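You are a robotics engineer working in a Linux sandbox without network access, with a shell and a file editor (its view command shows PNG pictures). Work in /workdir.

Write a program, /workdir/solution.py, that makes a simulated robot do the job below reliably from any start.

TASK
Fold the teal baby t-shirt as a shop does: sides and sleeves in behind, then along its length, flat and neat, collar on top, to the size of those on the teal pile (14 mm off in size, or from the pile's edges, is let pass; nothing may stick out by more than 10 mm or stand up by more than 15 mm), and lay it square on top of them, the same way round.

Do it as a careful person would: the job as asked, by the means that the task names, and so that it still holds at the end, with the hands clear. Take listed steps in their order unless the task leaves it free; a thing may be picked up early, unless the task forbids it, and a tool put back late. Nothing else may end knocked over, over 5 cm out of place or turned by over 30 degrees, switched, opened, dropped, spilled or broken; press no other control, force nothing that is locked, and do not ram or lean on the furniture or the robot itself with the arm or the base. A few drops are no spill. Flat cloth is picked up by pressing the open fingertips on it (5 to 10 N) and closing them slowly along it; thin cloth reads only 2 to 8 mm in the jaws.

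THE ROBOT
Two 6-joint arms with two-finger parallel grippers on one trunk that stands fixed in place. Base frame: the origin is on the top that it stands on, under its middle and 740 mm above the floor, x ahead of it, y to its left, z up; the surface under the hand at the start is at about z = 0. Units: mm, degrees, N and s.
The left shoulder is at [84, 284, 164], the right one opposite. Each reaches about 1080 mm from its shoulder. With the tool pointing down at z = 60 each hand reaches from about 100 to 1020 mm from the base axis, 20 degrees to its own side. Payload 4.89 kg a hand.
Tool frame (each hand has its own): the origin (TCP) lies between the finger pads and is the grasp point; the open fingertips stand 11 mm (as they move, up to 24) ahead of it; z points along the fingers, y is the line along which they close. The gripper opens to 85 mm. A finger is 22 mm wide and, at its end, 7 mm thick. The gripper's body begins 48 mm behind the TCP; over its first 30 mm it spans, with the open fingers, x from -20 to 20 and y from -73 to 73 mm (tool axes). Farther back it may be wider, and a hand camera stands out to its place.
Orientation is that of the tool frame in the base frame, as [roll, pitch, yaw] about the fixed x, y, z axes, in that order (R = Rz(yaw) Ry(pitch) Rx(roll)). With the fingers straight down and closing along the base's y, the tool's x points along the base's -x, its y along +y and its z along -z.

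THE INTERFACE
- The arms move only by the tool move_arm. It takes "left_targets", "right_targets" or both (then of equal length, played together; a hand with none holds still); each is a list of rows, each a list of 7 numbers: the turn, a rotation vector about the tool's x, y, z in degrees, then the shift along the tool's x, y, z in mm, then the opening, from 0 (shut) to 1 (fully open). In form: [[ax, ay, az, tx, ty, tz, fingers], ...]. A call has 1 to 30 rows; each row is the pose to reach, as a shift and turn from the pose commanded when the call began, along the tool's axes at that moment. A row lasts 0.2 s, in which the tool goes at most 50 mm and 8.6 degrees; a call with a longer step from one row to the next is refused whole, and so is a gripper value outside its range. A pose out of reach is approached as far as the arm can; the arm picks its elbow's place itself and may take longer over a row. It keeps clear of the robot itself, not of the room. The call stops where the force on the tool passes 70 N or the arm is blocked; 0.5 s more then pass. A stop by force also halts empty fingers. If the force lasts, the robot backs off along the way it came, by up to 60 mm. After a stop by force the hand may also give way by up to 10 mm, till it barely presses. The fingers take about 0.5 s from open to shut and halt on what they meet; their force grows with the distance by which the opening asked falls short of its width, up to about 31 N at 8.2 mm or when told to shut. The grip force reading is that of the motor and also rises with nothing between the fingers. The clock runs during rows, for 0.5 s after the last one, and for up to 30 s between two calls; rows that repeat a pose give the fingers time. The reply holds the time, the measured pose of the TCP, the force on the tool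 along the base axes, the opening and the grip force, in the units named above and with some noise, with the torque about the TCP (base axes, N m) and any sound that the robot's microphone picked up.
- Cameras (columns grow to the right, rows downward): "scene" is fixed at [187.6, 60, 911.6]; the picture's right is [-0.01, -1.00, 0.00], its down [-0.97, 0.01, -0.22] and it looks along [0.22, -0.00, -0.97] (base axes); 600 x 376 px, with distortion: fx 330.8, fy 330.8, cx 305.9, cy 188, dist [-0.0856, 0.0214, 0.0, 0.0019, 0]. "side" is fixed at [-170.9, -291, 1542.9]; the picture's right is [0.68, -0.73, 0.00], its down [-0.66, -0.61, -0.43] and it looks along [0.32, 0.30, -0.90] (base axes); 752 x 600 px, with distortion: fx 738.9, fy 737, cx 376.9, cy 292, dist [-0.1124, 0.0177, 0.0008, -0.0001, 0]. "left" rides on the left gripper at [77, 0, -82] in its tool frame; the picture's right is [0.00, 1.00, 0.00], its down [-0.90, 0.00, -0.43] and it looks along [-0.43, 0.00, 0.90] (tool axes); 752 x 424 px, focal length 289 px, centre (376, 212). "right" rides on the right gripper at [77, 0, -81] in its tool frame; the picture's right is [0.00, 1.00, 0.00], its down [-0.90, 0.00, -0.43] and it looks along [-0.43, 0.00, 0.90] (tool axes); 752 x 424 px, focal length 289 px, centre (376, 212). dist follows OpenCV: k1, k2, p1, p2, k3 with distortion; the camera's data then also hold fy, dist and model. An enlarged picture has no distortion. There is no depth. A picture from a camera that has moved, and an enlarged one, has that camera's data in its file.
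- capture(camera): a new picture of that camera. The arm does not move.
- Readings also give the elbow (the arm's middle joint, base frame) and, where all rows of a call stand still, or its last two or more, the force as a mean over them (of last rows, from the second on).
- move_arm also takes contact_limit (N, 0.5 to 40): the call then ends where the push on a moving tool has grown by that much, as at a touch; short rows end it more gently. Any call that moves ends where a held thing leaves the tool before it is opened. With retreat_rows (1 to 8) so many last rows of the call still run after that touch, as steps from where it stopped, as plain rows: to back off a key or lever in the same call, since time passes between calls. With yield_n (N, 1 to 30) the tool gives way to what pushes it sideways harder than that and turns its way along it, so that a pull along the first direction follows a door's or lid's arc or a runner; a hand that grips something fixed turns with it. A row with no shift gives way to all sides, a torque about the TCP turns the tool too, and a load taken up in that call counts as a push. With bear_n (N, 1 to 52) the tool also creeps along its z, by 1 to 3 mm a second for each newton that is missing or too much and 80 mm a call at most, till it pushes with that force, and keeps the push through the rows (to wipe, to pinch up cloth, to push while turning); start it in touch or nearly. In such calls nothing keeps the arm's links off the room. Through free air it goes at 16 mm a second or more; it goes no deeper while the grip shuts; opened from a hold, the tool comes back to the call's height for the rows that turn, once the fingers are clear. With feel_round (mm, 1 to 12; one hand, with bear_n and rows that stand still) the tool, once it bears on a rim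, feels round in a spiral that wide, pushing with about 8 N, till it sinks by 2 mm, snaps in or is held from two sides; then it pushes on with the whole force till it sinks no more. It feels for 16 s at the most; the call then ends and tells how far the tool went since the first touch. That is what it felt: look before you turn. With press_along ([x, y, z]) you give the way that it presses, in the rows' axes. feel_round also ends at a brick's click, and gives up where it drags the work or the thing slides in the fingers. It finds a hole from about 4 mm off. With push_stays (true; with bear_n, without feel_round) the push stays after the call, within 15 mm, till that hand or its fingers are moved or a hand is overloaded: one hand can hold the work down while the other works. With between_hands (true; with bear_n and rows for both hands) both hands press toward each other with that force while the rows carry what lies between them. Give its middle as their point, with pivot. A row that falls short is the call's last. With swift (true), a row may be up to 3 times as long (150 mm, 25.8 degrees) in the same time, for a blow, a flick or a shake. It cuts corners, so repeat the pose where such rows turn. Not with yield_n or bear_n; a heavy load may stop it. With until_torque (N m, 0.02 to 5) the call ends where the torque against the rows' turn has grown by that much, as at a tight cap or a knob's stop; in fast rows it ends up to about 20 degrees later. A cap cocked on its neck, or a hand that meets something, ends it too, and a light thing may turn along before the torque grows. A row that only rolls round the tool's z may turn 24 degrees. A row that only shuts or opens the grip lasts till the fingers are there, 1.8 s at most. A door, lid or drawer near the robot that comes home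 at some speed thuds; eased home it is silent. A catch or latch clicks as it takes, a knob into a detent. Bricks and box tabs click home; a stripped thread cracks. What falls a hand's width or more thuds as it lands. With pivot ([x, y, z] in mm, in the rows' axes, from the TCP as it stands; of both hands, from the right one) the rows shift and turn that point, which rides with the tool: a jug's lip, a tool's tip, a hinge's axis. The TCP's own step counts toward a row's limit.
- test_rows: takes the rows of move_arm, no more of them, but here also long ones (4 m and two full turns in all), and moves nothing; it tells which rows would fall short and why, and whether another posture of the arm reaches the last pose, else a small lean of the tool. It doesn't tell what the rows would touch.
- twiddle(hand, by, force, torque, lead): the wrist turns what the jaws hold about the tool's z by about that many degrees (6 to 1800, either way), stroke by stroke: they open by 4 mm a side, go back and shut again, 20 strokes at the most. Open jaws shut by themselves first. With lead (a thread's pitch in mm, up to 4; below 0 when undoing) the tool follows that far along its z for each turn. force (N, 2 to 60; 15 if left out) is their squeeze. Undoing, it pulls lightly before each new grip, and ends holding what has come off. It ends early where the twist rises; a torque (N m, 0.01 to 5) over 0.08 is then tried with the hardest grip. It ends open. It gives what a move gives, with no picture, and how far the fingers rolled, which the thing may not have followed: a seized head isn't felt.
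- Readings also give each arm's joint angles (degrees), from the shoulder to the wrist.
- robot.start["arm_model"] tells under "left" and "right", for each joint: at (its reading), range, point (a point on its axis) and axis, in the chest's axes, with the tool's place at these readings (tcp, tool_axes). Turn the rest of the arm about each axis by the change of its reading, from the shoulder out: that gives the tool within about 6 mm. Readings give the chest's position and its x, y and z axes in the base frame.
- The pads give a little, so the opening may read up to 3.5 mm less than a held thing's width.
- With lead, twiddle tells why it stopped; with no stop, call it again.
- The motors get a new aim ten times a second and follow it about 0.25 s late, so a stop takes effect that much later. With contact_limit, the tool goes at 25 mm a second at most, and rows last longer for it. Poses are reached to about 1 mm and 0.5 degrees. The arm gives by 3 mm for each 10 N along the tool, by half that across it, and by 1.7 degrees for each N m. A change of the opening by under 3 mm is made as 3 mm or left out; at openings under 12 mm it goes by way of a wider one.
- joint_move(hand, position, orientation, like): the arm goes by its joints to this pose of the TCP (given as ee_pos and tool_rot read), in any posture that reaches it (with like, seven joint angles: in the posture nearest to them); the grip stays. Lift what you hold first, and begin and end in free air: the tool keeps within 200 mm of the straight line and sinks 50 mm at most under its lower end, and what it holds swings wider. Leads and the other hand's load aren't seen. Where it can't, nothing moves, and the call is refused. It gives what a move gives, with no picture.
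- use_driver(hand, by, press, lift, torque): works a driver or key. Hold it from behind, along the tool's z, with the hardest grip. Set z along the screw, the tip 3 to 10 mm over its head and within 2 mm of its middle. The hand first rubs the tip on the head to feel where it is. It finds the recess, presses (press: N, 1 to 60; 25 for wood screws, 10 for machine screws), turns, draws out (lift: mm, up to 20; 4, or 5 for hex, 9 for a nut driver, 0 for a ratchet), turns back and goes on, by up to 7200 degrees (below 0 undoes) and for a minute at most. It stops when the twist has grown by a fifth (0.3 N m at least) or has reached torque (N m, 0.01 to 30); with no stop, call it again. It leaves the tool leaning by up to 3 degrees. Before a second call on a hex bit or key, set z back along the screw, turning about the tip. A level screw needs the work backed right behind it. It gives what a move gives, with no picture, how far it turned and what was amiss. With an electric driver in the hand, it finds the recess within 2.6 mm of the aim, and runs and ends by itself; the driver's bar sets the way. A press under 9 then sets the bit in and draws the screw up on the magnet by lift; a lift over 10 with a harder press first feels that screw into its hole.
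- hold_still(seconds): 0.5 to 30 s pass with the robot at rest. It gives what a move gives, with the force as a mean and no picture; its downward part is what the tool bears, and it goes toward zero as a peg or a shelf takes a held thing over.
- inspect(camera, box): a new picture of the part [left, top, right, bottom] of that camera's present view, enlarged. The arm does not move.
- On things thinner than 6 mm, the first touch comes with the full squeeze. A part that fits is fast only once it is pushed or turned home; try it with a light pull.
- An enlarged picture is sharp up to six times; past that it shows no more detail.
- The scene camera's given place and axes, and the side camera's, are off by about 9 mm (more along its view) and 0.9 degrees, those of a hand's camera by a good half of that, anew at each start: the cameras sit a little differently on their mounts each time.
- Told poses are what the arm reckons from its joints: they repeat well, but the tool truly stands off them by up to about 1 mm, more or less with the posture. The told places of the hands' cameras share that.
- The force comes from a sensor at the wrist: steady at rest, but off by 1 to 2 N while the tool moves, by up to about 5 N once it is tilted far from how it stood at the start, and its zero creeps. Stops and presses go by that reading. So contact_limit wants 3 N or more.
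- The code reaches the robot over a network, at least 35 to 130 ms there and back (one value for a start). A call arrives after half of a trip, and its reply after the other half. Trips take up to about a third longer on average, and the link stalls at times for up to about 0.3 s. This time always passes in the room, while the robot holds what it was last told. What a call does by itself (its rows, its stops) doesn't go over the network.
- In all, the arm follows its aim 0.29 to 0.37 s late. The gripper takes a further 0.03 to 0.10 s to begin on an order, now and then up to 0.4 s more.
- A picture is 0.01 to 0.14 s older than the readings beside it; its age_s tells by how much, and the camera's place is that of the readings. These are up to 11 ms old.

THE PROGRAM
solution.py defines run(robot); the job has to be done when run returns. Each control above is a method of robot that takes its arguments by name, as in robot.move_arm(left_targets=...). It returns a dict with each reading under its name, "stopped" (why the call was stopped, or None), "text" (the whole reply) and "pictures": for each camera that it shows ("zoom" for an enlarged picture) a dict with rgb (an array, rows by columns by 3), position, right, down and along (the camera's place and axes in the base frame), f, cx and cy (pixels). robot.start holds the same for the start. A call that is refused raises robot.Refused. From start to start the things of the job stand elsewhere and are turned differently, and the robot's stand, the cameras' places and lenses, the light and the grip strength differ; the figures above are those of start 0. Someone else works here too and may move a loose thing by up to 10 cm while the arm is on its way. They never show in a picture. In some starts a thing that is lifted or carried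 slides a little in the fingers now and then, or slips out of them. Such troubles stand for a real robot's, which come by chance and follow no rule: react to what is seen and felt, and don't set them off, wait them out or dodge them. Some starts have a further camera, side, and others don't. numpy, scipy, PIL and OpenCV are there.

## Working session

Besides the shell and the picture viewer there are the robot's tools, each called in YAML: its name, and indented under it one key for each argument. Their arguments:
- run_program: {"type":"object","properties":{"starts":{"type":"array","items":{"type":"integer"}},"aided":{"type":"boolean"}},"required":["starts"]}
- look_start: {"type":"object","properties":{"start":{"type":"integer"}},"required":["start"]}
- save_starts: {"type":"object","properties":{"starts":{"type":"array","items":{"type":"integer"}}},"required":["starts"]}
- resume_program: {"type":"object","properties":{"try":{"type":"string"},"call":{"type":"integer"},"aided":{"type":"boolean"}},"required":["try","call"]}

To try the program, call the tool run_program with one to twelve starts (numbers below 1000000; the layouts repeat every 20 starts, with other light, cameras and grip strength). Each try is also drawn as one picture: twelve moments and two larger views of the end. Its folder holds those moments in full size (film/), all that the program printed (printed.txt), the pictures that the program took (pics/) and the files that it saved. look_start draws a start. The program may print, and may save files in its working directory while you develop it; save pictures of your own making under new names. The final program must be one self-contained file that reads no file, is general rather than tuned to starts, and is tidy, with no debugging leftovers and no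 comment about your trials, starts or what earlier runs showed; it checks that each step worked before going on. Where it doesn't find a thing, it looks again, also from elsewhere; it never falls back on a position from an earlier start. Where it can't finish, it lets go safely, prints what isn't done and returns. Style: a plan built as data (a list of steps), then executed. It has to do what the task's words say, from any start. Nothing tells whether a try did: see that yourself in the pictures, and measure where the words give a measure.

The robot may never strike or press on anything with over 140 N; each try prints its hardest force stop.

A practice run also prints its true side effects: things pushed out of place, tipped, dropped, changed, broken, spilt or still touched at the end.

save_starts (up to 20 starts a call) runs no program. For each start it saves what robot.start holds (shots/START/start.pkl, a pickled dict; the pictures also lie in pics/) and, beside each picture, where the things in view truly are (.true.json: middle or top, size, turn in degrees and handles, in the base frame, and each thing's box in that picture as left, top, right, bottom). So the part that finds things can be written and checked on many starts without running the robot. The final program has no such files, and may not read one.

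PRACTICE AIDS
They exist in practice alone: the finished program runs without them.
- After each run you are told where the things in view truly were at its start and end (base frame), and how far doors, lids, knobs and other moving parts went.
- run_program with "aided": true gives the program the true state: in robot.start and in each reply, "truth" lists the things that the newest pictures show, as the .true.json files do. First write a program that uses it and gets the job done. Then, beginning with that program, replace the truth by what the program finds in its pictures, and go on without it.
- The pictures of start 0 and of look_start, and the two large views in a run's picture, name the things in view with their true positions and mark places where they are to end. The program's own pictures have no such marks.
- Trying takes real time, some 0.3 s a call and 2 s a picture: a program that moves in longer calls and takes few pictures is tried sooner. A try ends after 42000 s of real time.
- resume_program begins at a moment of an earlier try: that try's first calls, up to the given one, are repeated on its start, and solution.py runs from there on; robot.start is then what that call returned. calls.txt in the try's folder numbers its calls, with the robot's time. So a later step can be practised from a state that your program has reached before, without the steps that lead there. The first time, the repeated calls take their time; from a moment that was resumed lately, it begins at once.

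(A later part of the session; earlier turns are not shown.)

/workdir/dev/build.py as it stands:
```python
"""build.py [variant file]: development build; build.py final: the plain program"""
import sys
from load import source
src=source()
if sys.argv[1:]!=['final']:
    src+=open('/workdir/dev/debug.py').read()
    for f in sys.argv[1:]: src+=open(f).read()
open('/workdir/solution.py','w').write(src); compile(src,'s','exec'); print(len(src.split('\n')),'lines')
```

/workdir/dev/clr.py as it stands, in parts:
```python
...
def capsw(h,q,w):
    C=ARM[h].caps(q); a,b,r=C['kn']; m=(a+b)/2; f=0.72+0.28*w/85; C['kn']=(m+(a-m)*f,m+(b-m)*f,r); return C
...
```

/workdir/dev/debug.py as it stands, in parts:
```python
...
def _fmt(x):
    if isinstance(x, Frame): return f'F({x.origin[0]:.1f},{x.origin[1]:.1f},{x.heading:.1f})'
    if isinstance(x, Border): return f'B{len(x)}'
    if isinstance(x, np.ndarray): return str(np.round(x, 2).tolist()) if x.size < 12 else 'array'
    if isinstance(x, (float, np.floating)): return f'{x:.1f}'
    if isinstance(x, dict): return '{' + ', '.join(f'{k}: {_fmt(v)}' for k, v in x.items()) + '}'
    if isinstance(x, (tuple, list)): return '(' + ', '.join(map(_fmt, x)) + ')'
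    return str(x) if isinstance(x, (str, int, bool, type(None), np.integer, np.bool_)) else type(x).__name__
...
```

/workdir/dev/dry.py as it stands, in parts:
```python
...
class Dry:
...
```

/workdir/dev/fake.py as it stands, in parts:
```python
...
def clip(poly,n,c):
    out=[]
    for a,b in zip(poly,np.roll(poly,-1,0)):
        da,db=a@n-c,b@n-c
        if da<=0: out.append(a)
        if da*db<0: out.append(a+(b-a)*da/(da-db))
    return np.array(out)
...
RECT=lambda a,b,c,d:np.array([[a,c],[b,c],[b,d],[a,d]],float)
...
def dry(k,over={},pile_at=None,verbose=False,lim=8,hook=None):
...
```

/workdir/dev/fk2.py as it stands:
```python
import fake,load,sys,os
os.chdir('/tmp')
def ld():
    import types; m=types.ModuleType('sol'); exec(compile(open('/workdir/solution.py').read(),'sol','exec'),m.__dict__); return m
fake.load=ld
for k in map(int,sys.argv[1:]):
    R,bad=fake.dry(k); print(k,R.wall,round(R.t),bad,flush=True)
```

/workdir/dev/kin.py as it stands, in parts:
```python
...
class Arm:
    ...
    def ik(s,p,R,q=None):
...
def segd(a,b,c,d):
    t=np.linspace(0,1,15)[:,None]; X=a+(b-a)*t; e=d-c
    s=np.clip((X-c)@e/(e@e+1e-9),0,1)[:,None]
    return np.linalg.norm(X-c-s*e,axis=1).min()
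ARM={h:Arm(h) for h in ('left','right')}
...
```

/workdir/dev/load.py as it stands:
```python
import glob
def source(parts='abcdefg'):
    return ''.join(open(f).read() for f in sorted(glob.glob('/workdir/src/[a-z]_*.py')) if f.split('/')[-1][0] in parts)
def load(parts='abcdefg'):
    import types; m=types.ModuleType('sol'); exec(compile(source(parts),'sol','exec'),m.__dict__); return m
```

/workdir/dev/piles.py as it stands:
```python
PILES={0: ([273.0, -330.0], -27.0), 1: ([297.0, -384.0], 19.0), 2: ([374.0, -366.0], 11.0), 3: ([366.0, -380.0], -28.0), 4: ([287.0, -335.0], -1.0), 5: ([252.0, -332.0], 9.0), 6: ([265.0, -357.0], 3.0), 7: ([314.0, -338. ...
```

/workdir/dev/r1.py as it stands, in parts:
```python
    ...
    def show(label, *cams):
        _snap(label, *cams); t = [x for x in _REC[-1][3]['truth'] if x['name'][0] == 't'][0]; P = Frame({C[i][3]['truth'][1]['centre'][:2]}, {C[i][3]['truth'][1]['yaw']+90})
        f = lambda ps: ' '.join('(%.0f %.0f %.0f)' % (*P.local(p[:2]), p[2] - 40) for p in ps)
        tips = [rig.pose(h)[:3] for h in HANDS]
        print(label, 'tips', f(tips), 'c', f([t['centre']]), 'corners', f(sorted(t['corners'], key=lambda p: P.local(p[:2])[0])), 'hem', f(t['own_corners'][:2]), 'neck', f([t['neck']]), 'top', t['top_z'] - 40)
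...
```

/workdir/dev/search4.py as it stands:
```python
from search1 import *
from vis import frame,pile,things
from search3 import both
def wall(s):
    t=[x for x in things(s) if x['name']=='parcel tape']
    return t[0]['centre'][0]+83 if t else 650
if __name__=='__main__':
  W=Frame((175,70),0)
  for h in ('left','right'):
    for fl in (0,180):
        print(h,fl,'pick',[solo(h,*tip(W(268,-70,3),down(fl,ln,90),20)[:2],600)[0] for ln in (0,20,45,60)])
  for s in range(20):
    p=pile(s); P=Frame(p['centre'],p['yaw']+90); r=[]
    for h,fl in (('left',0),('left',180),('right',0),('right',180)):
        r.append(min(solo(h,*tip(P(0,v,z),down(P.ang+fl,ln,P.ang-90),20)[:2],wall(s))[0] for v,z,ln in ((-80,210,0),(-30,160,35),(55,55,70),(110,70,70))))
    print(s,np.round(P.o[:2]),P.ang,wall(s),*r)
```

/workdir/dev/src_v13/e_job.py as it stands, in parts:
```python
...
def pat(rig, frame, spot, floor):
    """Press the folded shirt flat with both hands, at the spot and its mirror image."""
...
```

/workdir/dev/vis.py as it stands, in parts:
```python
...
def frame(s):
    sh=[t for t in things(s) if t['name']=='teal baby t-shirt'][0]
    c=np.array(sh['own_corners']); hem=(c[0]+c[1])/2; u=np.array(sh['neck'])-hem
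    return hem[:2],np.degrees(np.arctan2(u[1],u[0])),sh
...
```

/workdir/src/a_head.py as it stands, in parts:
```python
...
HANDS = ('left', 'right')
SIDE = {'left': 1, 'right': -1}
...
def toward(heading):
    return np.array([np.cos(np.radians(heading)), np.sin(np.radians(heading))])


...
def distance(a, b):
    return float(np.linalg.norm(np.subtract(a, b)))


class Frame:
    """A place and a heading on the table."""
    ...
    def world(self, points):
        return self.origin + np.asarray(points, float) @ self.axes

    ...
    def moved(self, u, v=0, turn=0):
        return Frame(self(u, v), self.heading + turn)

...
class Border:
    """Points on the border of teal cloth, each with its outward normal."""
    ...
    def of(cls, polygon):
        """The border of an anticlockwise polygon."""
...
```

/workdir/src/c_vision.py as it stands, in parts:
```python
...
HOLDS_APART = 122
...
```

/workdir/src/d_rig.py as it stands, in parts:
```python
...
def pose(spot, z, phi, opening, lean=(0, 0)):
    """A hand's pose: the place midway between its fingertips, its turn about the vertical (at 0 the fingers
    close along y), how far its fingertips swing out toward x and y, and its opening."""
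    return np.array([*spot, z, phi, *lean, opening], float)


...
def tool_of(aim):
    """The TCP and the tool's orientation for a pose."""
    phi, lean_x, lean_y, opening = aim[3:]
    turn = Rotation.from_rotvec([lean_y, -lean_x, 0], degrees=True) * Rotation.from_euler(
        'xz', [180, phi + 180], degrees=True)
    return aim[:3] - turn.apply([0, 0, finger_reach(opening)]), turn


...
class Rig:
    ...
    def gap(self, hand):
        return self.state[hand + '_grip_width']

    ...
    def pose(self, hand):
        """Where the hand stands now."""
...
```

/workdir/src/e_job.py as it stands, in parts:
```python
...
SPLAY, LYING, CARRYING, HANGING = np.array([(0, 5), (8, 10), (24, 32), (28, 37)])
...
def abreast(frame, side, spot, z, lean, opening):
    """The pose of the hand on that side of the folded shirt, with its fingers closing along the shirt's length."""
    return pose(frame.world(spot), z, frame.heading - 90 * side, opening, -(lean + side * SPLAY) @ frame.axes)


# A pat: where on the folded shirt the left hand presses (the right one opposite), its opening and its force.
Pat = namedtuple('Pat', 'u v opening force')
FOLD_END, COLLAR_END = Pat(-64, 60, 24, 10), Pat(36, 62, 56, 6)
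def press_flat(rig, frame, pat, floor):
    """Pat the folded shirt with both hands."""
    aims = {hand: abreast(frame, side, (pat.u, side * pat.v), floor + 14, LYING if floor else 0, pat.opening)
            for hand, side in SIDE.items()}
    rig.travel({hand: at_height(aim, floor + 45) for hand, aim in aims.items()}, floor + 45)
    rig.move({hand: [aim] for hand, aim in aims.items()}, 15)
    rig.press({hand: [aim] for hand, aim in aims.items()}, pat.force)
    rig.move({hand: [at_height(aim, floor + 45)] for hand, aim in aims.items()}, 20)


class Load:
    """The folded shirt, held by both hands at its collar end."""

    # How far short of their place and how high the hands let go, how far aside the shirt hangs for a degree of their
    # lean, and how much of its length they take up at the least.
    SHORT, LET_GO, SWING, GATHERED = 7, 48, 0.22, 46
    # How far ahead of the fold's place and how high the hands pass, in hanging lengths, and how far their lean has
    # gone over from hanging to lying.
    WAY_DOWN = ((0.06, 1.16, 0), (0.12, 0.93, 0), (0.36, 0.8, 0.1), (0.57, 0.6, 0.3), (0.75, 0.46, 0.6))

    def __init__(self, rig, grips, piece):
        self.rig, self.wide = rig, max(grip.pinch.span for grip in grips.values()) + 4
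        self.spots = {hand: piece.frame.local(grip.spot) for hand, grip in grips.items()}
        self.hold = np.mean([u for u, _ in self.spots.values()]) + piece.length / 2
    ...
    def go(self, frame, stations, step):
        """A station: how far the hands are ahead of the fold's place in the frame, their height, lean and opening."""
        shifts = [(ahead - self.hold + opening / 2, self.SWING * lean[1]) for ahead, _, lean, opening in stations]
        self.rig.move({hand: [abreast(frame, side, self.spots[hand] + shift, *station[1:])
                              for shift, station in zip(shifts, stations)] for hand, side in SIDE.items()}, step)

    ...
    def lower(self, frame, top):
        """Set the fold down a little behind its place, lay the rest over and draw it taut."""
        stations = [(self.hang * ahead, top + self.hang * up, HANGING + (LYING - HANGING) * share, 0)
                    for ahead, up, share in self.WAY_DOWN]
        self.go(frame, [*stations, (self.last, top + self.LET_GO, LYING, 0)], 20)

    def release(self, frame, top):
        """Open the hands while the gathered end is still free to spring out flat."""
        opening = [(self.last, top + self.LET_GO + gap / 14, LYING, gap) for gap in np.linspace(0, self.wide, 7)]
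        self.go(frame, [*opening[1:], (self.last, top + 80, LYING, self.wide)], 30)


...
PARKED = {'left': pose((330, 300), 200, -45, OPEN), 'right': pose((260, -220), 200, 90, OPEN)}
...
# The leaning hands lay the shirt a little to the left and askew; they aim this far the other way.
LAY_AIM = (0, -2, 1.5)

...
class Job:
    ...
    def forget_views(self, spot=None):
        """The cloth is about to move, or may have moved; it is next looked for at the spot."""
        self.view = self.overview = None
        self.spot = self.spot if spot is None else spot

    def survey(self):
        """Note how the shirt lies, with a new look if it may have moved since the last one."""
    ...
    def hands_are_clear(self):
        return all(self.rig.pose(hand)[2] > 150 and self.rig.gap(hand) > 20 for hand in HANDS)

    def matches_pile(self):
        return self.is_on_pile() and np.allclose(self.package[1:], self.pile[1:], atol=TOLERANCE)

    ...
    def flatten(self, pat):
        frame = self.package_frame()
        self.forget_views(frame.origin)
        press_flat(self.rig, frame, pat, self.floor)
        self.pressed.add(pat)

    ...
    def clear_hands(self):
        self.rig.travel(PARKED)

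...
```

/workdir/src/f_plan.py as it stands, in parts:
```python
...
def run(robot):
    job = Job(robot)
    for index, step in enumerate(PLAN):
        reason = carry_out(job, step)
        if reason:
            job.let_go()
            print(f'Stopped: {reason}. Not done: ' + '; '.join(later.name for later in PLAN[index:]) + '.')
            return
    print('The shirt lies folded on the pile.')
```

```bash
cd /workdir/dev; cat dry.py | head -70; export OMP_NUM_THREADS=1; python - <<'EOF'
from dry import *
from piles import PILES
for k in range(20):
    o,a,_=frame(k); R=Dry(k); c=np.array(o)+178*np.array([np.cos(np.radians(a)),np.sin(np.radians(a))])
    st=R.start; base=(np.array(st['chest position'])+np.array(st['arm_model']['right']['point'][0])@np.array(st['chest axes']))[:2]
    p=np.array(PILES[k][0]); print(k,'wall',R.wall,'shirt',np.round(c),round(a),'pile',p,PILES[k][1],'pile-shirt',np.round(p-c),'from base',round(np.linalg.norm(p-base)),np.round(base))
EOF
```

```text
"""kinematic dry run: a fake robot that follows rows with IK and reports the least clearance of each call"""
import sys,numpy as np
from kin import *
from search1 import pair
from search4 import wall
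from vis import start,frame,pile,things
def check(Q,wallx):
    C={h:ARM[h].caps(Q[h]) for h in Q}; res=[pair(C['left'],C['right'])]
    for h in C:
        for a,x in C[h].items():
            if a=='base': continue
            for nm,y in (('pole',POLE),('chest',CH)): res.append((round(segd(x[0],x[1],y[0],y[1])-x[2]-y[2]),f'{h[0]}{a}-{nm}'))
            for e in x[:2]:
                res.append((round(wallx-e[0]-x[2]),h[0]+a+'-wall')); res.append((round(550-e[1]-x[2]),h[0]+a+'-lwall')); res.append((round(650+e[1]-x[2]),h[0]+a+'-rwall')); res.append((round(np.linalg.norm([max(0,wallx-150-e[0]),max(0,e[1]+430),max(0,e[2]-80)])-x[2]),h[0]+a+'-parcel'))
                if a!='fing': res.append((round(e[2]-x[2])+15,h[0]+a+'-table'))
                res.append((round(np.hypot(max(0,wallx-160-e[0]),max(0,535-e[2]))-x[2]),h[0]+a+'-shelf'))
        for a in ('w2','w3','grip','fing','kn','cam'):
            for b in ('base','shoulder','upper')+(('fore',) if a in('grip','kn','cam') else ()):
                x,y=C[h][a],C[h][b]; res.append((round(segd(x[0],x[1],y[0],y[1])-x[2]-y[2])-(22 if a=='fing' else 0),f'{h[0]}{a}-{b}'))
    return min(res)
class Dry:
    class Refused(Exception): pass
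    def __init__(s,k):
        s.k=k; s.start=dict(start(k)); s.wall=wall(k); s.out=[]; s.t=0
        s.pose={h:(np.array(s.start[h+'_ee_pos'],float),Rot.from_euler('xyz',s.start[h+'_tool_rot'],degrees=True).as_matrix()) for h in ARM}
        s.Q={h:np.array(s.start[h+'_joint angles'])[[0,1,3,4,5,6]] for h in ARM}; s.w={h:85. for h in ARM}
    def reply(s):
        r=dict(t=s.t,stopped=None,text='')
        for h in ARM:
            r.update({h+'_ee_pos':list(s.pose[h][0]),h+'_tool_rot':list(Rot.from_matrix(s.pose[h][1]).as_euler('xyz',degrees=True)),h+'_wrist_force':[0,0,0],h+'_grip_width':s.w[h],h+'_finger_force':0,h+'_joint angles':list(s.Q[h])})
        return r
    def move_arm(s,left_targets=None,right_targets=None,**kw):
        T={h:t for h,t in (('left',left_targets),('right',right_targets)) if t is not None}; p0=dict(s.pose); worst=(999,'')
        n=len(next(iter(T.values()))); assert n<=30
        for i in range(n):
            for h in T:
                r=T[h][i]; p=p0[h][0]+p0[h][1]@np.array(r[3:6]); R=p0[h][1]@Rot.from_rotvec(r[:3],degrees=True).as_matrix()
                dv=Rot.from_matrix(s.pose[h][1].T@R).as_rotvec(degrees=True)
                if np.linalg.norm(p-s.pose[h][0])>50 or np.linalg.norm(dv)>(24 if np.hypot(*dv[:2])<0.01 and np.linalg.norm(p-s.pose[h][0])<0.01 else 8.6) or not 0<=r[6]<=1: worst=min(worst,(-1000,f'{h} row too long {np.linalg.norm(p-s.pose[h][0]):.0f} {np.linalg.norm(dv):.1f}'))
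                q,ok=ARM[h].ik(p,R,s.Q[h]); s.pose[h]=(p,R); s.Q[h]=q; s.w[h]=r[6]*85
                if not ok: worst=min(worst,(-999,h+' unreachable'))
            if i%2==0 or i==n-1: worst=min(worst,check(s.Q,s.wall)+(f'{i+1}/{n}',))
        s.t+=0.2*n+0.5; s.out.append(worst); return s.reply()
0 wall 650.0 shirt [291.  38.] -4 pile [ 273. -330.] -27.0 pile-shirt [ -18. -368.] from base 231 [  60. -420.]
1 wall 650.0 shirt [313.  99.] 24 pile [ 297. -384.] 19.0 pile-shirt [ -16. -483.] from base 240 [  60. -420.]
2 wall 650.0 shirt [363.  77.] -11 pile [ 374. -366.] 11.0 pile-shirt [  11. -443.] from base 319 [  60. -420.]
3 wall 750.0 shirt [399.  83.] -16 pile [ 366. -380.] -28.0 pile-shirt [ -33. -463.] from base 309 [  60. -420.]
4 wall 600.0 shirt [238. 160.] 8 pile [ 287. -335.] -1.0 pile-shirt [  49. -495.] from base 242 [  60. -420.]
5 wall 650.0 shirt [339.  91.] 14 pile [ 252. -332.] 9.0 pile-shirt [ -87. -423.] from base 211 [  60. -420.]
6 wall 650.0 shirt [337.  62.] 2 pile [ 265. -357.] 3.0 pile-shirt [ -72. -419.] from base 215 [  60. -420.]
7 wall 750.0 shirt [400. 121.] -20 pile [ 314. -338.] 9.0 pile-shirt [ -86. -459.] from base 267 [  60. -420.]
8 wall 650.0 shirt [325.  84.] 13 pile [ 274. -328.] 9.0 pile-shirt [ -51. -412.] from base 233 [  60. -420.]
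9 wall 650.0 shirt [348.  48.] 1 pile [ 413. -284.] 26.0 pile-shirt [  65. -332.] from base 378 [  60. -420.]
10 wall 650.0 shirt [249.  86.] 9 pile [ 301. -342.] -23.0 pile-shirt [  52. -428.] from base 253 [  60. -420.]
11 wall 650.0 shirt [368.  95.] -11 pile [ 189. -210.] -11.0 pile-shirt [-179. -305.] from base 246 [  60. -420.]
12 wall 750.0 shirt [461. 134.] -6 pile [ 290. -345.] -5.0 pile-shirt [-171. -479.] from base 242 [  60. -420.]
13 wall 700.0 shirt [338. 100.] 2 pile [ 241. -269.] -11.0 pile-shirt [ -97. -369.] from base 236 [  60. -420.]
14 wall 700.0 shirt [374. 141.] 19 pile [ 363. -311.] -37.0 pile-shirt [ -11. -452.] from base 322 [  60. -420.]
15 wall 750.0 shirt [378. 107.] 7 pile [ 303. -371.] -23.0 pile-shirt [ -75. -478.] from base 248 [  60. -420.]
16 wall 700.0 shirt [341.  63.] -8 pile [ 288. -249.] 23.0 pile-shirt [ -53. -312.] from base 285 [  60. -420.]
17 wall 650.0 shirt [277.  28.] -2 pile [ 320. -308.] 29.0 pile-shirt [  43. -336.] from base 283 [  60. -420.]
18 wall 650.0 shirt [293.  62.] -22 pile [ 333. -271.] -16.0 pile-shirt [  40. -333.] from base 311 [  60. -420.]
19 wall 650.0 shirt [361.  78.] -23 pile [ 334. -258.] -1.0 pile-shirt [ -27. -336.] from base 318 [  60. -420.]
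```

```bash
cd /workdir; python - <<'EOF'
p='src/e_job.py'; s=open(p).read()
s=s.replace("SHORT, LET_GO, SWING, GATHERED = 7, 48","SHORT, LET_GO, SWING, GATHERED = 5, 48").replace("LAY_AIM = (0, -2, 1.5)","LAY_AIM = (0, -2, 1)")
s=s.replace("""        return all(self.rig.pose(hand)[2] > 150 and self.rig.gap(hand) > 20 for hand in HANDS)
""","""        return all(distance(self.rig.pose(hand)[:3], PARKED[hand][:3]) < 20 for hand in HANDS)
""")
open(p,'w').write(s)
EOF
cd dev; cat > t8.py <<'EOF'
import fake,sys,io,contextlib,numpy as np,cv2
from dry import frame
from load import load
S=load(); rng=np.random.default_rng(int(sys.argv[1])); n=0
while n<int(sys.argv[2]):
    k=int(rng.integers(20)); p=np.array([rng.uniform(170,440),rng.uniform(-420,-190)]); a=rng.uniform(-42,36)
    o,h,_=frame(k); poly=S.Frame(o,h).world(S.SHIRT).astype(np.float32); rim=S.Border.of(S.Frame(p,a).world(fake.RECT(-89,89,-82,82))).points
    if max(cv2.pointPolygonTest(poly,tuple(map(float,q)),True) for q in rim[::10])>-20 or np.linalg.norm(p-(60,-420))<200: continue
    n+=1; f=io.StringIO()
    with contextlib.redirect_stdout(f): R,bad=fake.dry(k,pile_at=(p,a))
    print(k,np.round(p),round(a),round(np.linalg.norm(p-(60,-420))),f.getvalue().strip()[:90],[b[1:4] for b in bad if 'Lcam-Rcam' not in b and not b[4].startswith('1/')],flush=True)
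EOF
export OMP_NUM_THREADS=1; (timeout 560 python t8.py 1 24 > /tmp/t8a.txt 2>&1 &) ; timeout 560 python t8.py 2 24 > /tmp/t8b.txt 2>&1; sleep 5; cat /tmp/t8a.txt /tmp/t8b.txt | sed 's/The shirt lies folded on the pile./ok/'
```

```text
9 [ 427. -387.] 32 368 ok [('go/lower/lay_on_pile', 7, 'rfing-parcel'), ('travel/press_flat/flatten', -1, 'rfing-parcel')]
10 [ 254. -323.] 23 217 ok []
5 [ 318. -414.] 17 258 ok []
8 [ 315. -344.] 19 266 ok []
2 [ 292. -389.] -11 234 ok []
1 [ 301. -194.] 33 330 ok []
5 [ 366. -296.] -20 330 ok []
14 [ 432. -301.] -33 390 ok []
4 [ 240. -227.] -2 264 ok []
11 [ 308. -247.] -30 302 ok []
10 [ 354. -239.] -27 346 ok []
16 [ 387. -376.] -36 330 ok []
4 [ 403. -218.] -5 397 ok []
5 [ 396. -355.] -25 342 ok []
14 [ 343. -235.] 33 338 ok []
3 [ 329. -414.] 11 269 ok []
16 [ 271. -347.] 12 223 ok []
14 [ 277. -419.] -22 217 ok []
3 [ 284. -396.] 7 225 ok []
15 [ 366. -270.] -8 341 ok []
7 [ 404. -275.] 21 374 ok []
5 [ 317. -375.] 36 261 ok []
5 [ 272. -323.] 10 233 ok []
9 [ 269. -317.] -13 233 ok []
16 [ 251. -233.] -35 267 ok []
5 [ 332. -252.] -27 319 ok []
8 [ 276. -377.] -15 220 ok []
10 [ 420. -312.] 12 375 ok []
9 [ 309. -284.] 25 284 ok []
8 [ 288. -215.] 6 307 ok []
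1 [ 304. -261.] -16 292 ok []
16 [ 311. -370.] -34 256 ok []
10 [ 360. -315.] 28 317 ok []
0 [ 395. -331.] 34 347 ok []
15 [ 377. -326.] -27 330 ok []
3 [ 175. -228.] -34 224 ok [('go/lower/lay_on_pile', -17, 'rkn-shoulder'), ('travel/press_flat/flatten', -20, 'rkn-shoulder')]
2 [ 292. -308.] 6 257 ok []
12 [ 423. -247.] 3 402 ok []
10 [ 337. -303.] 33 300 ok []
10 [ 356. -292.] -39 322 ok []
4 [ 250. -207.] 19 286 ok []
8 [ 269. -300.] -41 241 ok []
2 [ 336. -354.] 29 283 ok []
19 [ 378. -405.] -28 318 ok []
1 [ 351. -212.] 26 357 ok []
9 [ 384. -408.] 34 325 ok []
12 [ 274. -317.] 21 237 ok []
16 [ 433. -281.] 33 398 ok []
```

```bash
cd /workdir; grep -n "GATHERED = \|^LAY_AIM\|PARKED\[hand\]\[:3\]\|^SPLAY" src/e_job.py solution.py; sed -n 1,60p dev/kin.py
```

```text
src/e_job.py:6:SPLAY, LYING, CARRYING, HANGING = np.array([(0, 5), (8, 10), (24, 32), (28, 37)])
src/e_job.py:124:    SHORT, LET_GO, SWING, GATHERED = 5, 48, 0.22, 46
src/e_job.py:177:LAY_AIM = (0, -2, 1)
src/e_job.py:333:        return all(distance(self.rig.pose(hand)[:3], PARKED[hand][:3]) < 20 for hand in HANDS)
solution.py:556:SPLAY, LYING, CARRYING, HANGING = np.array([(0, 5), (8, 10), (24, 32), (28, 37)])
solution.py:674:    SHORT, LET_GO, SWING, GATHERED = 7, 48, 0.22, 46
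solution.py:727:LAY_AIM = (0, -2, 1.5)
import numpy as np
from scipy.spatial.transform import Rotation as Rot
from vis import start
from lib0 import down, unit
M=start(0)['arm_model']
def rod(a,t):
    K=np.array([[0,-a[2],a[1]],[a[2],0,-a[0]],[-a[1],a[0],0]]); return np.eye(3)+np.sin(t)*K+(1-np.cos(t))*K@K
class Arm:
    def __init__(s,h):
        m=M[h]; s.h=h; idx=[0,1,3,4,5,6]
        s.at=np.array(m['at'])[idx]; s.pt=np.array(m['point'])[idx]+[0,0,164]; s.ax=np.array([unit(m['axis'][i]) for i in idx]); s.rng=np.array(m['range'])[idx]
        s.tcp=np.array(m['tcp'])+[0,0,164]; s.R=np.array(m['tool_axes']).T
    def fk(s,q):
        R=np.eye(3); t=np.zeros(3); P=[];A=[]
        for i in range(6):
            P.append(R@s.pt[i]+t); A.append(R@s.ax[i])
            r=rod(s.ax[i],np.radians(q[i]-s.at[i])); t=t+R@(s.pt[i]-r@s.pt[i]); R=R@r
        return R@s.tcp+t,R@s.R,np.array(P),np.array(A)
    def ik(s,p,R,q=None):
        q=s.at.copy() if q is None else q.copy()
        for it in range(80):
            p0,R0,P,A=s.fk(q)
            e=np.r_[(p-p0)/300,Rot.from_matrix(R@R0.T).as_rotvec()]
            n=np.linalg.norm(e)
            if n<1e-3: return q,True
            if n>0.3: e*=0.3/n
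            J=np.vstack([np.cross(A,p0-P).T/300,A.T])
            q=np.clip(q+np.degrees(J.T@np.linalg.solve(J@J.T+1e-4*np.eye(6),e)),s.rng[:,0],s.rng[:,1])
        return q,False
    def caps(s,q):
        p,R,P,A=s.fk(q); z=R[:,2]
        sgn=np.sign((P[1]-P[0])@A[1]); o=A[1]*sgn   # toward the shoulder's offset
        el2=P[2]+o*138
        return dict(base=(P[0]*[1,1,0],P[0]+[0,0,20],70),shoulder=(P[0],P[1]+o*30,62),upper=(P[1],el2,52),elbow=(el2+o*20,P[2],60),fore=(P[2],P[3],42),
          w1=(P[3]-o*15,P[4],42),w2=(P[4]-unit(P[5]-P[4])*25,P[4]+(P[5]-P[4])@A[4]*A[4],42),
          w3=(P[5]-z*130,P[5]+z*0,42),grip=(P[5],p-z*85,40),fing=(p-z*60,p+z*15,14),
          kn=(p-z*65+R[:,1]*50,p-z*65-R[:,1]*50,24),cam=(p-z*95+R[:,0]*40,p-z*90+R[:,0]*80,25))
def segd(a,b,c,d):
    t=np.linspace(0,1,15)[:,None]; X=a+(b-a)*t; e=d-c
    s=np.clip((X-c)@e/(e@e+1e-9),0,1)[:,None]
    return np.linalg.norm(X-c-s*e,axis=1).min()
ARM={h:Arm(h) for h in ('left','right')}
POLE=(np.array([-20,0,0.]),np.array([-20,0,900.]),25); CH=(np.array([-30,0,150.]),np.array([50,0,150.]),32)
def clear(poses,q0=None):
    Q={};C={}
    for h,(p,R) in poses.items():
        q,ok=ARM[h].ik(np.asarray(p,float),R,None if q0 is None else q0[h])
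        if not ok: return (-999,h+' unreachable'),None
        Q[h]=q; C[h]=ARM[h].caps(q)
    res=[]
    if len(C)==2:
        for a,x in C['left'].items():
            for b,y in C['right'].items(): res.append((segd(x[0],x[1],y[0],y[1])-x[2]-y[2],f'L{a}-R{b}'))
    for h in C:
        for a,x in C[h].items():
            for nm,y in (('pole',POLE),('chest',CH)): res.append((segd(x[0],x[1],y[0],y[1])-x[2]-y[2],f'{h[0]}{a}-{nm}'))
        for a in ('w2','w3','grip','fing','kn','cam'):
            for b in ('base','shoulder','upper'):
                x,y=C[h][a],C[h][b]; res.append((segd(x[0],x[1],y[0],y[1])-x[2]-y[2],f'{h[0]}{a}-{b}'))
        for a in ('grip','kn','cam'):
```

```bash
cd /workdir/dev; cat > t9.py <<'EOF'
import numpy as np
from kin import *
from load import load
from clr import capsw
S=load()
def clr(P,lean):
    worst=999
    for u,z,w in ((33,88,0),(36,54,56),(55,120,46)):
        C={}
        for h,side in S.SIDE.items():
            p,R=S.tool_of(S.abreast(P,side,(u,side*62),z,np.array(lean),w)); q,ok=ARM[h].ik(p,R.as_matrix(),np.array({'left':[55,30,92,133,77,-21.],'right':[-10,-31,146,110,98,-110.]}[h]))
            if not ok: return -999
            C[h]=capsw(h,q,w)
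        d=lambda x,y:segd(x[0],x[1],y[0],y[1])-x[2]-y[2]
        worst=min([worst]+[d(C[h][a],C['right'][b]) for h in C for a in ('w2','w3','grip','fing','kn','cam') for b in ('base','shoulder','upper')]+[d(x,y) for x in C['left'].values() for y in C['right'].values()])
    return round(worst)
from piles import PILES
print('layouts',[(k,clr(S.Frame(*PILES[k]),(8,10))) for k in (0,5,6,11,13)])
for r in (215,245):
  for b in (15,35,55,65):
    p=np.array([60,-420])+r*S.toward(b)
    print(r,b,np.round(p),' | '.join(f'{a}: '+' '.join(str(clr(S.Frame(p,a),l)) for l in ((8,10),(8,20),(14,24))) for a in (-38,-25,-10,15)))
EOF
OMP_NUM_THREADS=1 python t9.py
```

```text
layouts [(0, 62), (5, 51), (6, 54), (11, 54), (13, 61)]
215 15 [ 268. -364.] -38: 47 58 55 | -25: 61 58 55 | -10: 61 58 55 | 15: 48 58 55
215 35 [ 236. -297.] -38: 12 46 55 | -25: 35 58 55 | -10: 60 58 55 | 15: 58 58 55
215 55 [ 183. -244.] -38: -23 11 25 | -25: 0 37 48 | -10: 26 56 55 | 15: 61 58 55
215 65 [ 151. -225.] -38: -45 -13 0 | -25: -18 18 33 | -10: 9 43 55 | 15: 52 58 55
245 15 [ 297. -357.] -38: 61 58 55 | -25: 62 58 55 | -10: 61 58 55 | 15: 58 58 55
245 35 [ 261. -279.] -38: 47 58 55 | -25: 61 58 55 | -10: 61 58 55 | 15: 62 58 55
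245 55 [ 201. -219.] -38: 9 36 50 | -25: 36 58 55 | -10: 60 58 55 | 15: 61 58 55
245 65 [ 164. -198.] -38: -17 14 25 | -25: 17 43 55 | -10: 44 58 55 | 15: 62 58 55
```

```bash
cd /workdir; cp -r src dev/src_v21; python - <<'EOF'
p='src/e_job.py'; s=open(p).read()
def rep(a,b):
    global s
    assert s.count(a)==1,a
    s=s.replace(a,b)
rep('''# A pat: where''','''def lying_lean(rig, frame):
    """The hands' lean at the collar end of a shirt in this frame; it grows close to the right arm's foot."""
    crowding = np.clip(ROOM_AT_FOOT - distance(frame(35, -HOLDS_APART / 2), rig.bases['right']), 0, 36)
    return LYING + crowding * np.array([0.2, 0.5])


# A pat: where''')
rep("(24, 32), (28, 37)])\n","(24, 32), (28, 37)])\nROOM_AT_FOOT = 205\n")
rep('''    aims = {hand: abreast(frame, side, (pat.u, side * pat.v), floor + 14, LYING if floor else 0, pat.opening)
''','''    lean = lying_lean(rig, frame) if floor else 0
    aims = {hand: abreast(frame, side, (pat.u, side * pat.v), floor + 14, lean, pat.opening)
''')
rep('''        stations = [(self.hang * ahead, top + self.hang * up, HANGING + (LYING - HANGING) * share, 0)
''','''        lean = lying_lean(self.rig, frame)
        stations = [(self.hang * ahead, top + self.hang * up, HANGING + (lean - HANGING) * share, 0)
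''')
rep("(self.last, top + self.LET_GO, LYING, 0)], 20)","(self.last, top + self.LET_GO, lean, 0)], 20)")
rep('''        opening = [(self.last, top + self.LET_GO + gap / 14, LYING, gap) for gap in np.linspace(0, self.wide, 7)]
        self.go(frame, [*opening[1:], (self.last, top + 80, LYING, self.wide)], 30)
''','''        lean = lying_lean(self.rig, frame)
        opening = [(self.last, top + self.LET_GO + gap / 14, lean, gap) for gap in np.linspace(0, self.wide, 7)]
        self.go(frame, [*opening[1:], (self.last, top + 80, lean, self.wide)], 30)
''')
open(p,'w').write(s)
EOF
cd dev; export OMP_NUM_THREADS=1; cat > t10.py <<'EOF'
import fake,io,contextlib,numpy as np
from load import load
from piles import PILES
S=load(); print('room in layouts',sorted(round(S.distance(S.Frame(*v).moved(*S.LAY_AIM)(35,-61),(60,-420))) for v in PILES.values())[:5])
for k,p,a in ((3,(175,-228),-34),(3,(201,-219),-38),(3,(236,-297),-38),(3,(183,-244),-25),(3,(164,-198),-25),(11,(189,-210),-11)):
    f=io.StringIO()
    with contextlib.redirect_stdout(f): R,bad=fake.dry(k,pile_at=(p,a),lim=20)
    print(k,p,a,f.getvalue().strip()[:60],[b[1:4] for b in bad if 'Lcam-Rcam' not in b and not b[4].startswith('1/') and ('pile' in b[1] or 'flatten' in b[1] or 'clear' in b[1])],flush=True)
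EOF
python t10.py
cat > w4.py <<'EOF'
ROOM_AT_FOOT = 265
def body(job, rig, load, frame, top, show):
    print('lean', lying_lean(rig, frame))
    load.lower(frame, top); show('low', 'left')
    load.release(frame, top); show('released', 'left')
    job.spot, job.floor = frame.origin, top; job.forget_views(); job.survey(); print(_fmt(job.package), _fmt(job.pile))
    job.flatten(COLLAR_END); job.survey(); show('pressed', 'right'); print(job.matches_pile()); job.clear_hands(); print(job.hands_are_clear())
EOF
python r1.py 016 165 w4.py
```

```text
room in layouts [208, 218, 221, 240, 244]
3 (175, -228) -34 The shirt lies folded on the pile. [('go/lower/lay_on_pile', 4, 'rfing-shoulder')]
3 (201, -219) -38 The shirt lies folded on the pile. []
3 (236, -297) -38 The shirt lies folded on the pile. [('go/lower/lay_on_pile', 4, 'rfing-shoulder')]
3 (183, -244) -25 The shirt lies folded on the pile. [('go/lower/lay_on_pile', 0, 'rfing-shoulder')]
3 (164, -198) -25 The shirt lies folded on the pile. []
11 (189, -210) -11 The shirt lies folded on the pile. []
1180 lines
resume at 78
```

resume_program:
  try: "016_start165"
  call: 78
  aided: true

```text
start 165: the program ran to its end; ended at 168 s after 15 calls; force stops 0; side effects: none; picture: runs/022_start165/film.png
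truly, at the start (base frame, mm): teal baby t-shirt middle [342.0, 92.0, 2.0], its own corners (two of the hem, then the upper outer ends) [[200.0, -84.0, 2.0], [133.0, 177.0, 5.0], [376.0, 316.0, 3.0], [479.0, -89.0, 3.0]], the middle of its top edge [498.0, 132.0, 2.0], 100% lying open; twine ball middle [548.0, -24.0, 597.0], turned -87.0 degrees; twine ball middle [550.0, -122.0, 597.0], turned -95.0 degrees; ribbon spool middle [561.0, 86.0, 573.0], turned -83.0 degrees; parcel tape middle [567.0, 460.0, 24.0], turned -86.0 degrees; twine ball middle [548.0, -214.0, 597.0], turned -92.0 degrees; folded teal baby t-shirt middle [252.0, -332.0, 30.0], turned -81.0 degrees; folded teal baby t-shirt middle [250.0, -325.0, 10.0], turned -84.0 degrees
truly, at the end (base frame, mm): teal baby t-shirt middle [248.0, -330.0, 51.0], its own corners (two of the hem, then the upper outer ends) [[330.0, -283.0, 50.0], [340.0, -343.0, 51.0], [242.0, -298.0, 54.0], [285.0, -348.0, 49.0]], the middle of its top edge [320.0, -316.0, 46.0], 29% lying open; folded teal baby t-shirt middle [252.0, -332.0, 30.0], turned -81.0 degrees; folded teal baby t-shirt middle [250.0, -325.0, 10.0], turned -84.0 degrees; parcel tape middle [567.0, 460.0, 24.0], turned -86.0 degrees; parcel middle [562.0, -490.0, 50.0], turned -86.0 degrees
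hold 123 hang 123
lean [13.01362062 22.53405156]
low tips (34 64 49) (33 -58 49) c (-10 3 25) corners (-81 -74 8) (-78 76 9) (34 -75 56) (37 91 63) hem (48 46 73) (46 -21 61) neck (42 7 76) top 90.0
released tips (58 65 82) (56 -57 81) c (-4 3 11) corners (-81 -74 8) (-77 76 9) (82 81 -2) (87 -72 8) hem (85 36 10) (85 -25 11) neck (70 5 6) top 30.0
(F(254.1,-330.1,12.7), 168.0, 159.7) (F(252.3,-332.2,9.1), 168.8, 154.4)
pressed tips (172 612 160) (38 53 142) c (-4 3 11) corners (-81 -74 8) (-77 76 9) (83 81 -2) (87 -72 9) hem (85 36 10) (85 -25 11) neck (70 5 6) top 30.0
True
True
```

```bash
cd /workdir/dev; export OMP_NUM_THREADS=1; python build.py final; awk 'length>120' ../solution.py; grep -nE "open\(|truth|pickle|import os|_note|_snap" ../solution.py; grep -n "ROOM_AT_FOOT\|GATHERED = \|^LAY_AIM" ../solution.py; python fk2.py 11 14 2>&1 | tail -4; cp ../solution.py final_v23.py; md5sum ../solution.py
```

```text
1073 lines
557:ROOM_AT_FOOT = 205
657:    crowding = np.clip(ROOM_AT_FOOT - distance(frame(35, -HOLDS_APART / 2), rig.bases['right']), 0, 36)
682:    SHORT, LET_GO, SWING, GATHERED = 5, 48, 0.22, 46
737:LAY_AIM = (0, -2, 1)
The shirt lies folded on the pile.
11 650.0 138 [(0, 'travel/place_shirt', -5, 'lw2-shelf', '1/15'), (16, 'fold/fold_side', 6, 'Lcam-Rcam', '13/14')]
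The shirt lies folded on the pile.
14 700.0 142 [(16, 'fold/fold_side', 6, 'Lcam-Rcam', '13/14')]
b6ee2bcfaa98f4b64eef84d003316a27  ../solution.py
```

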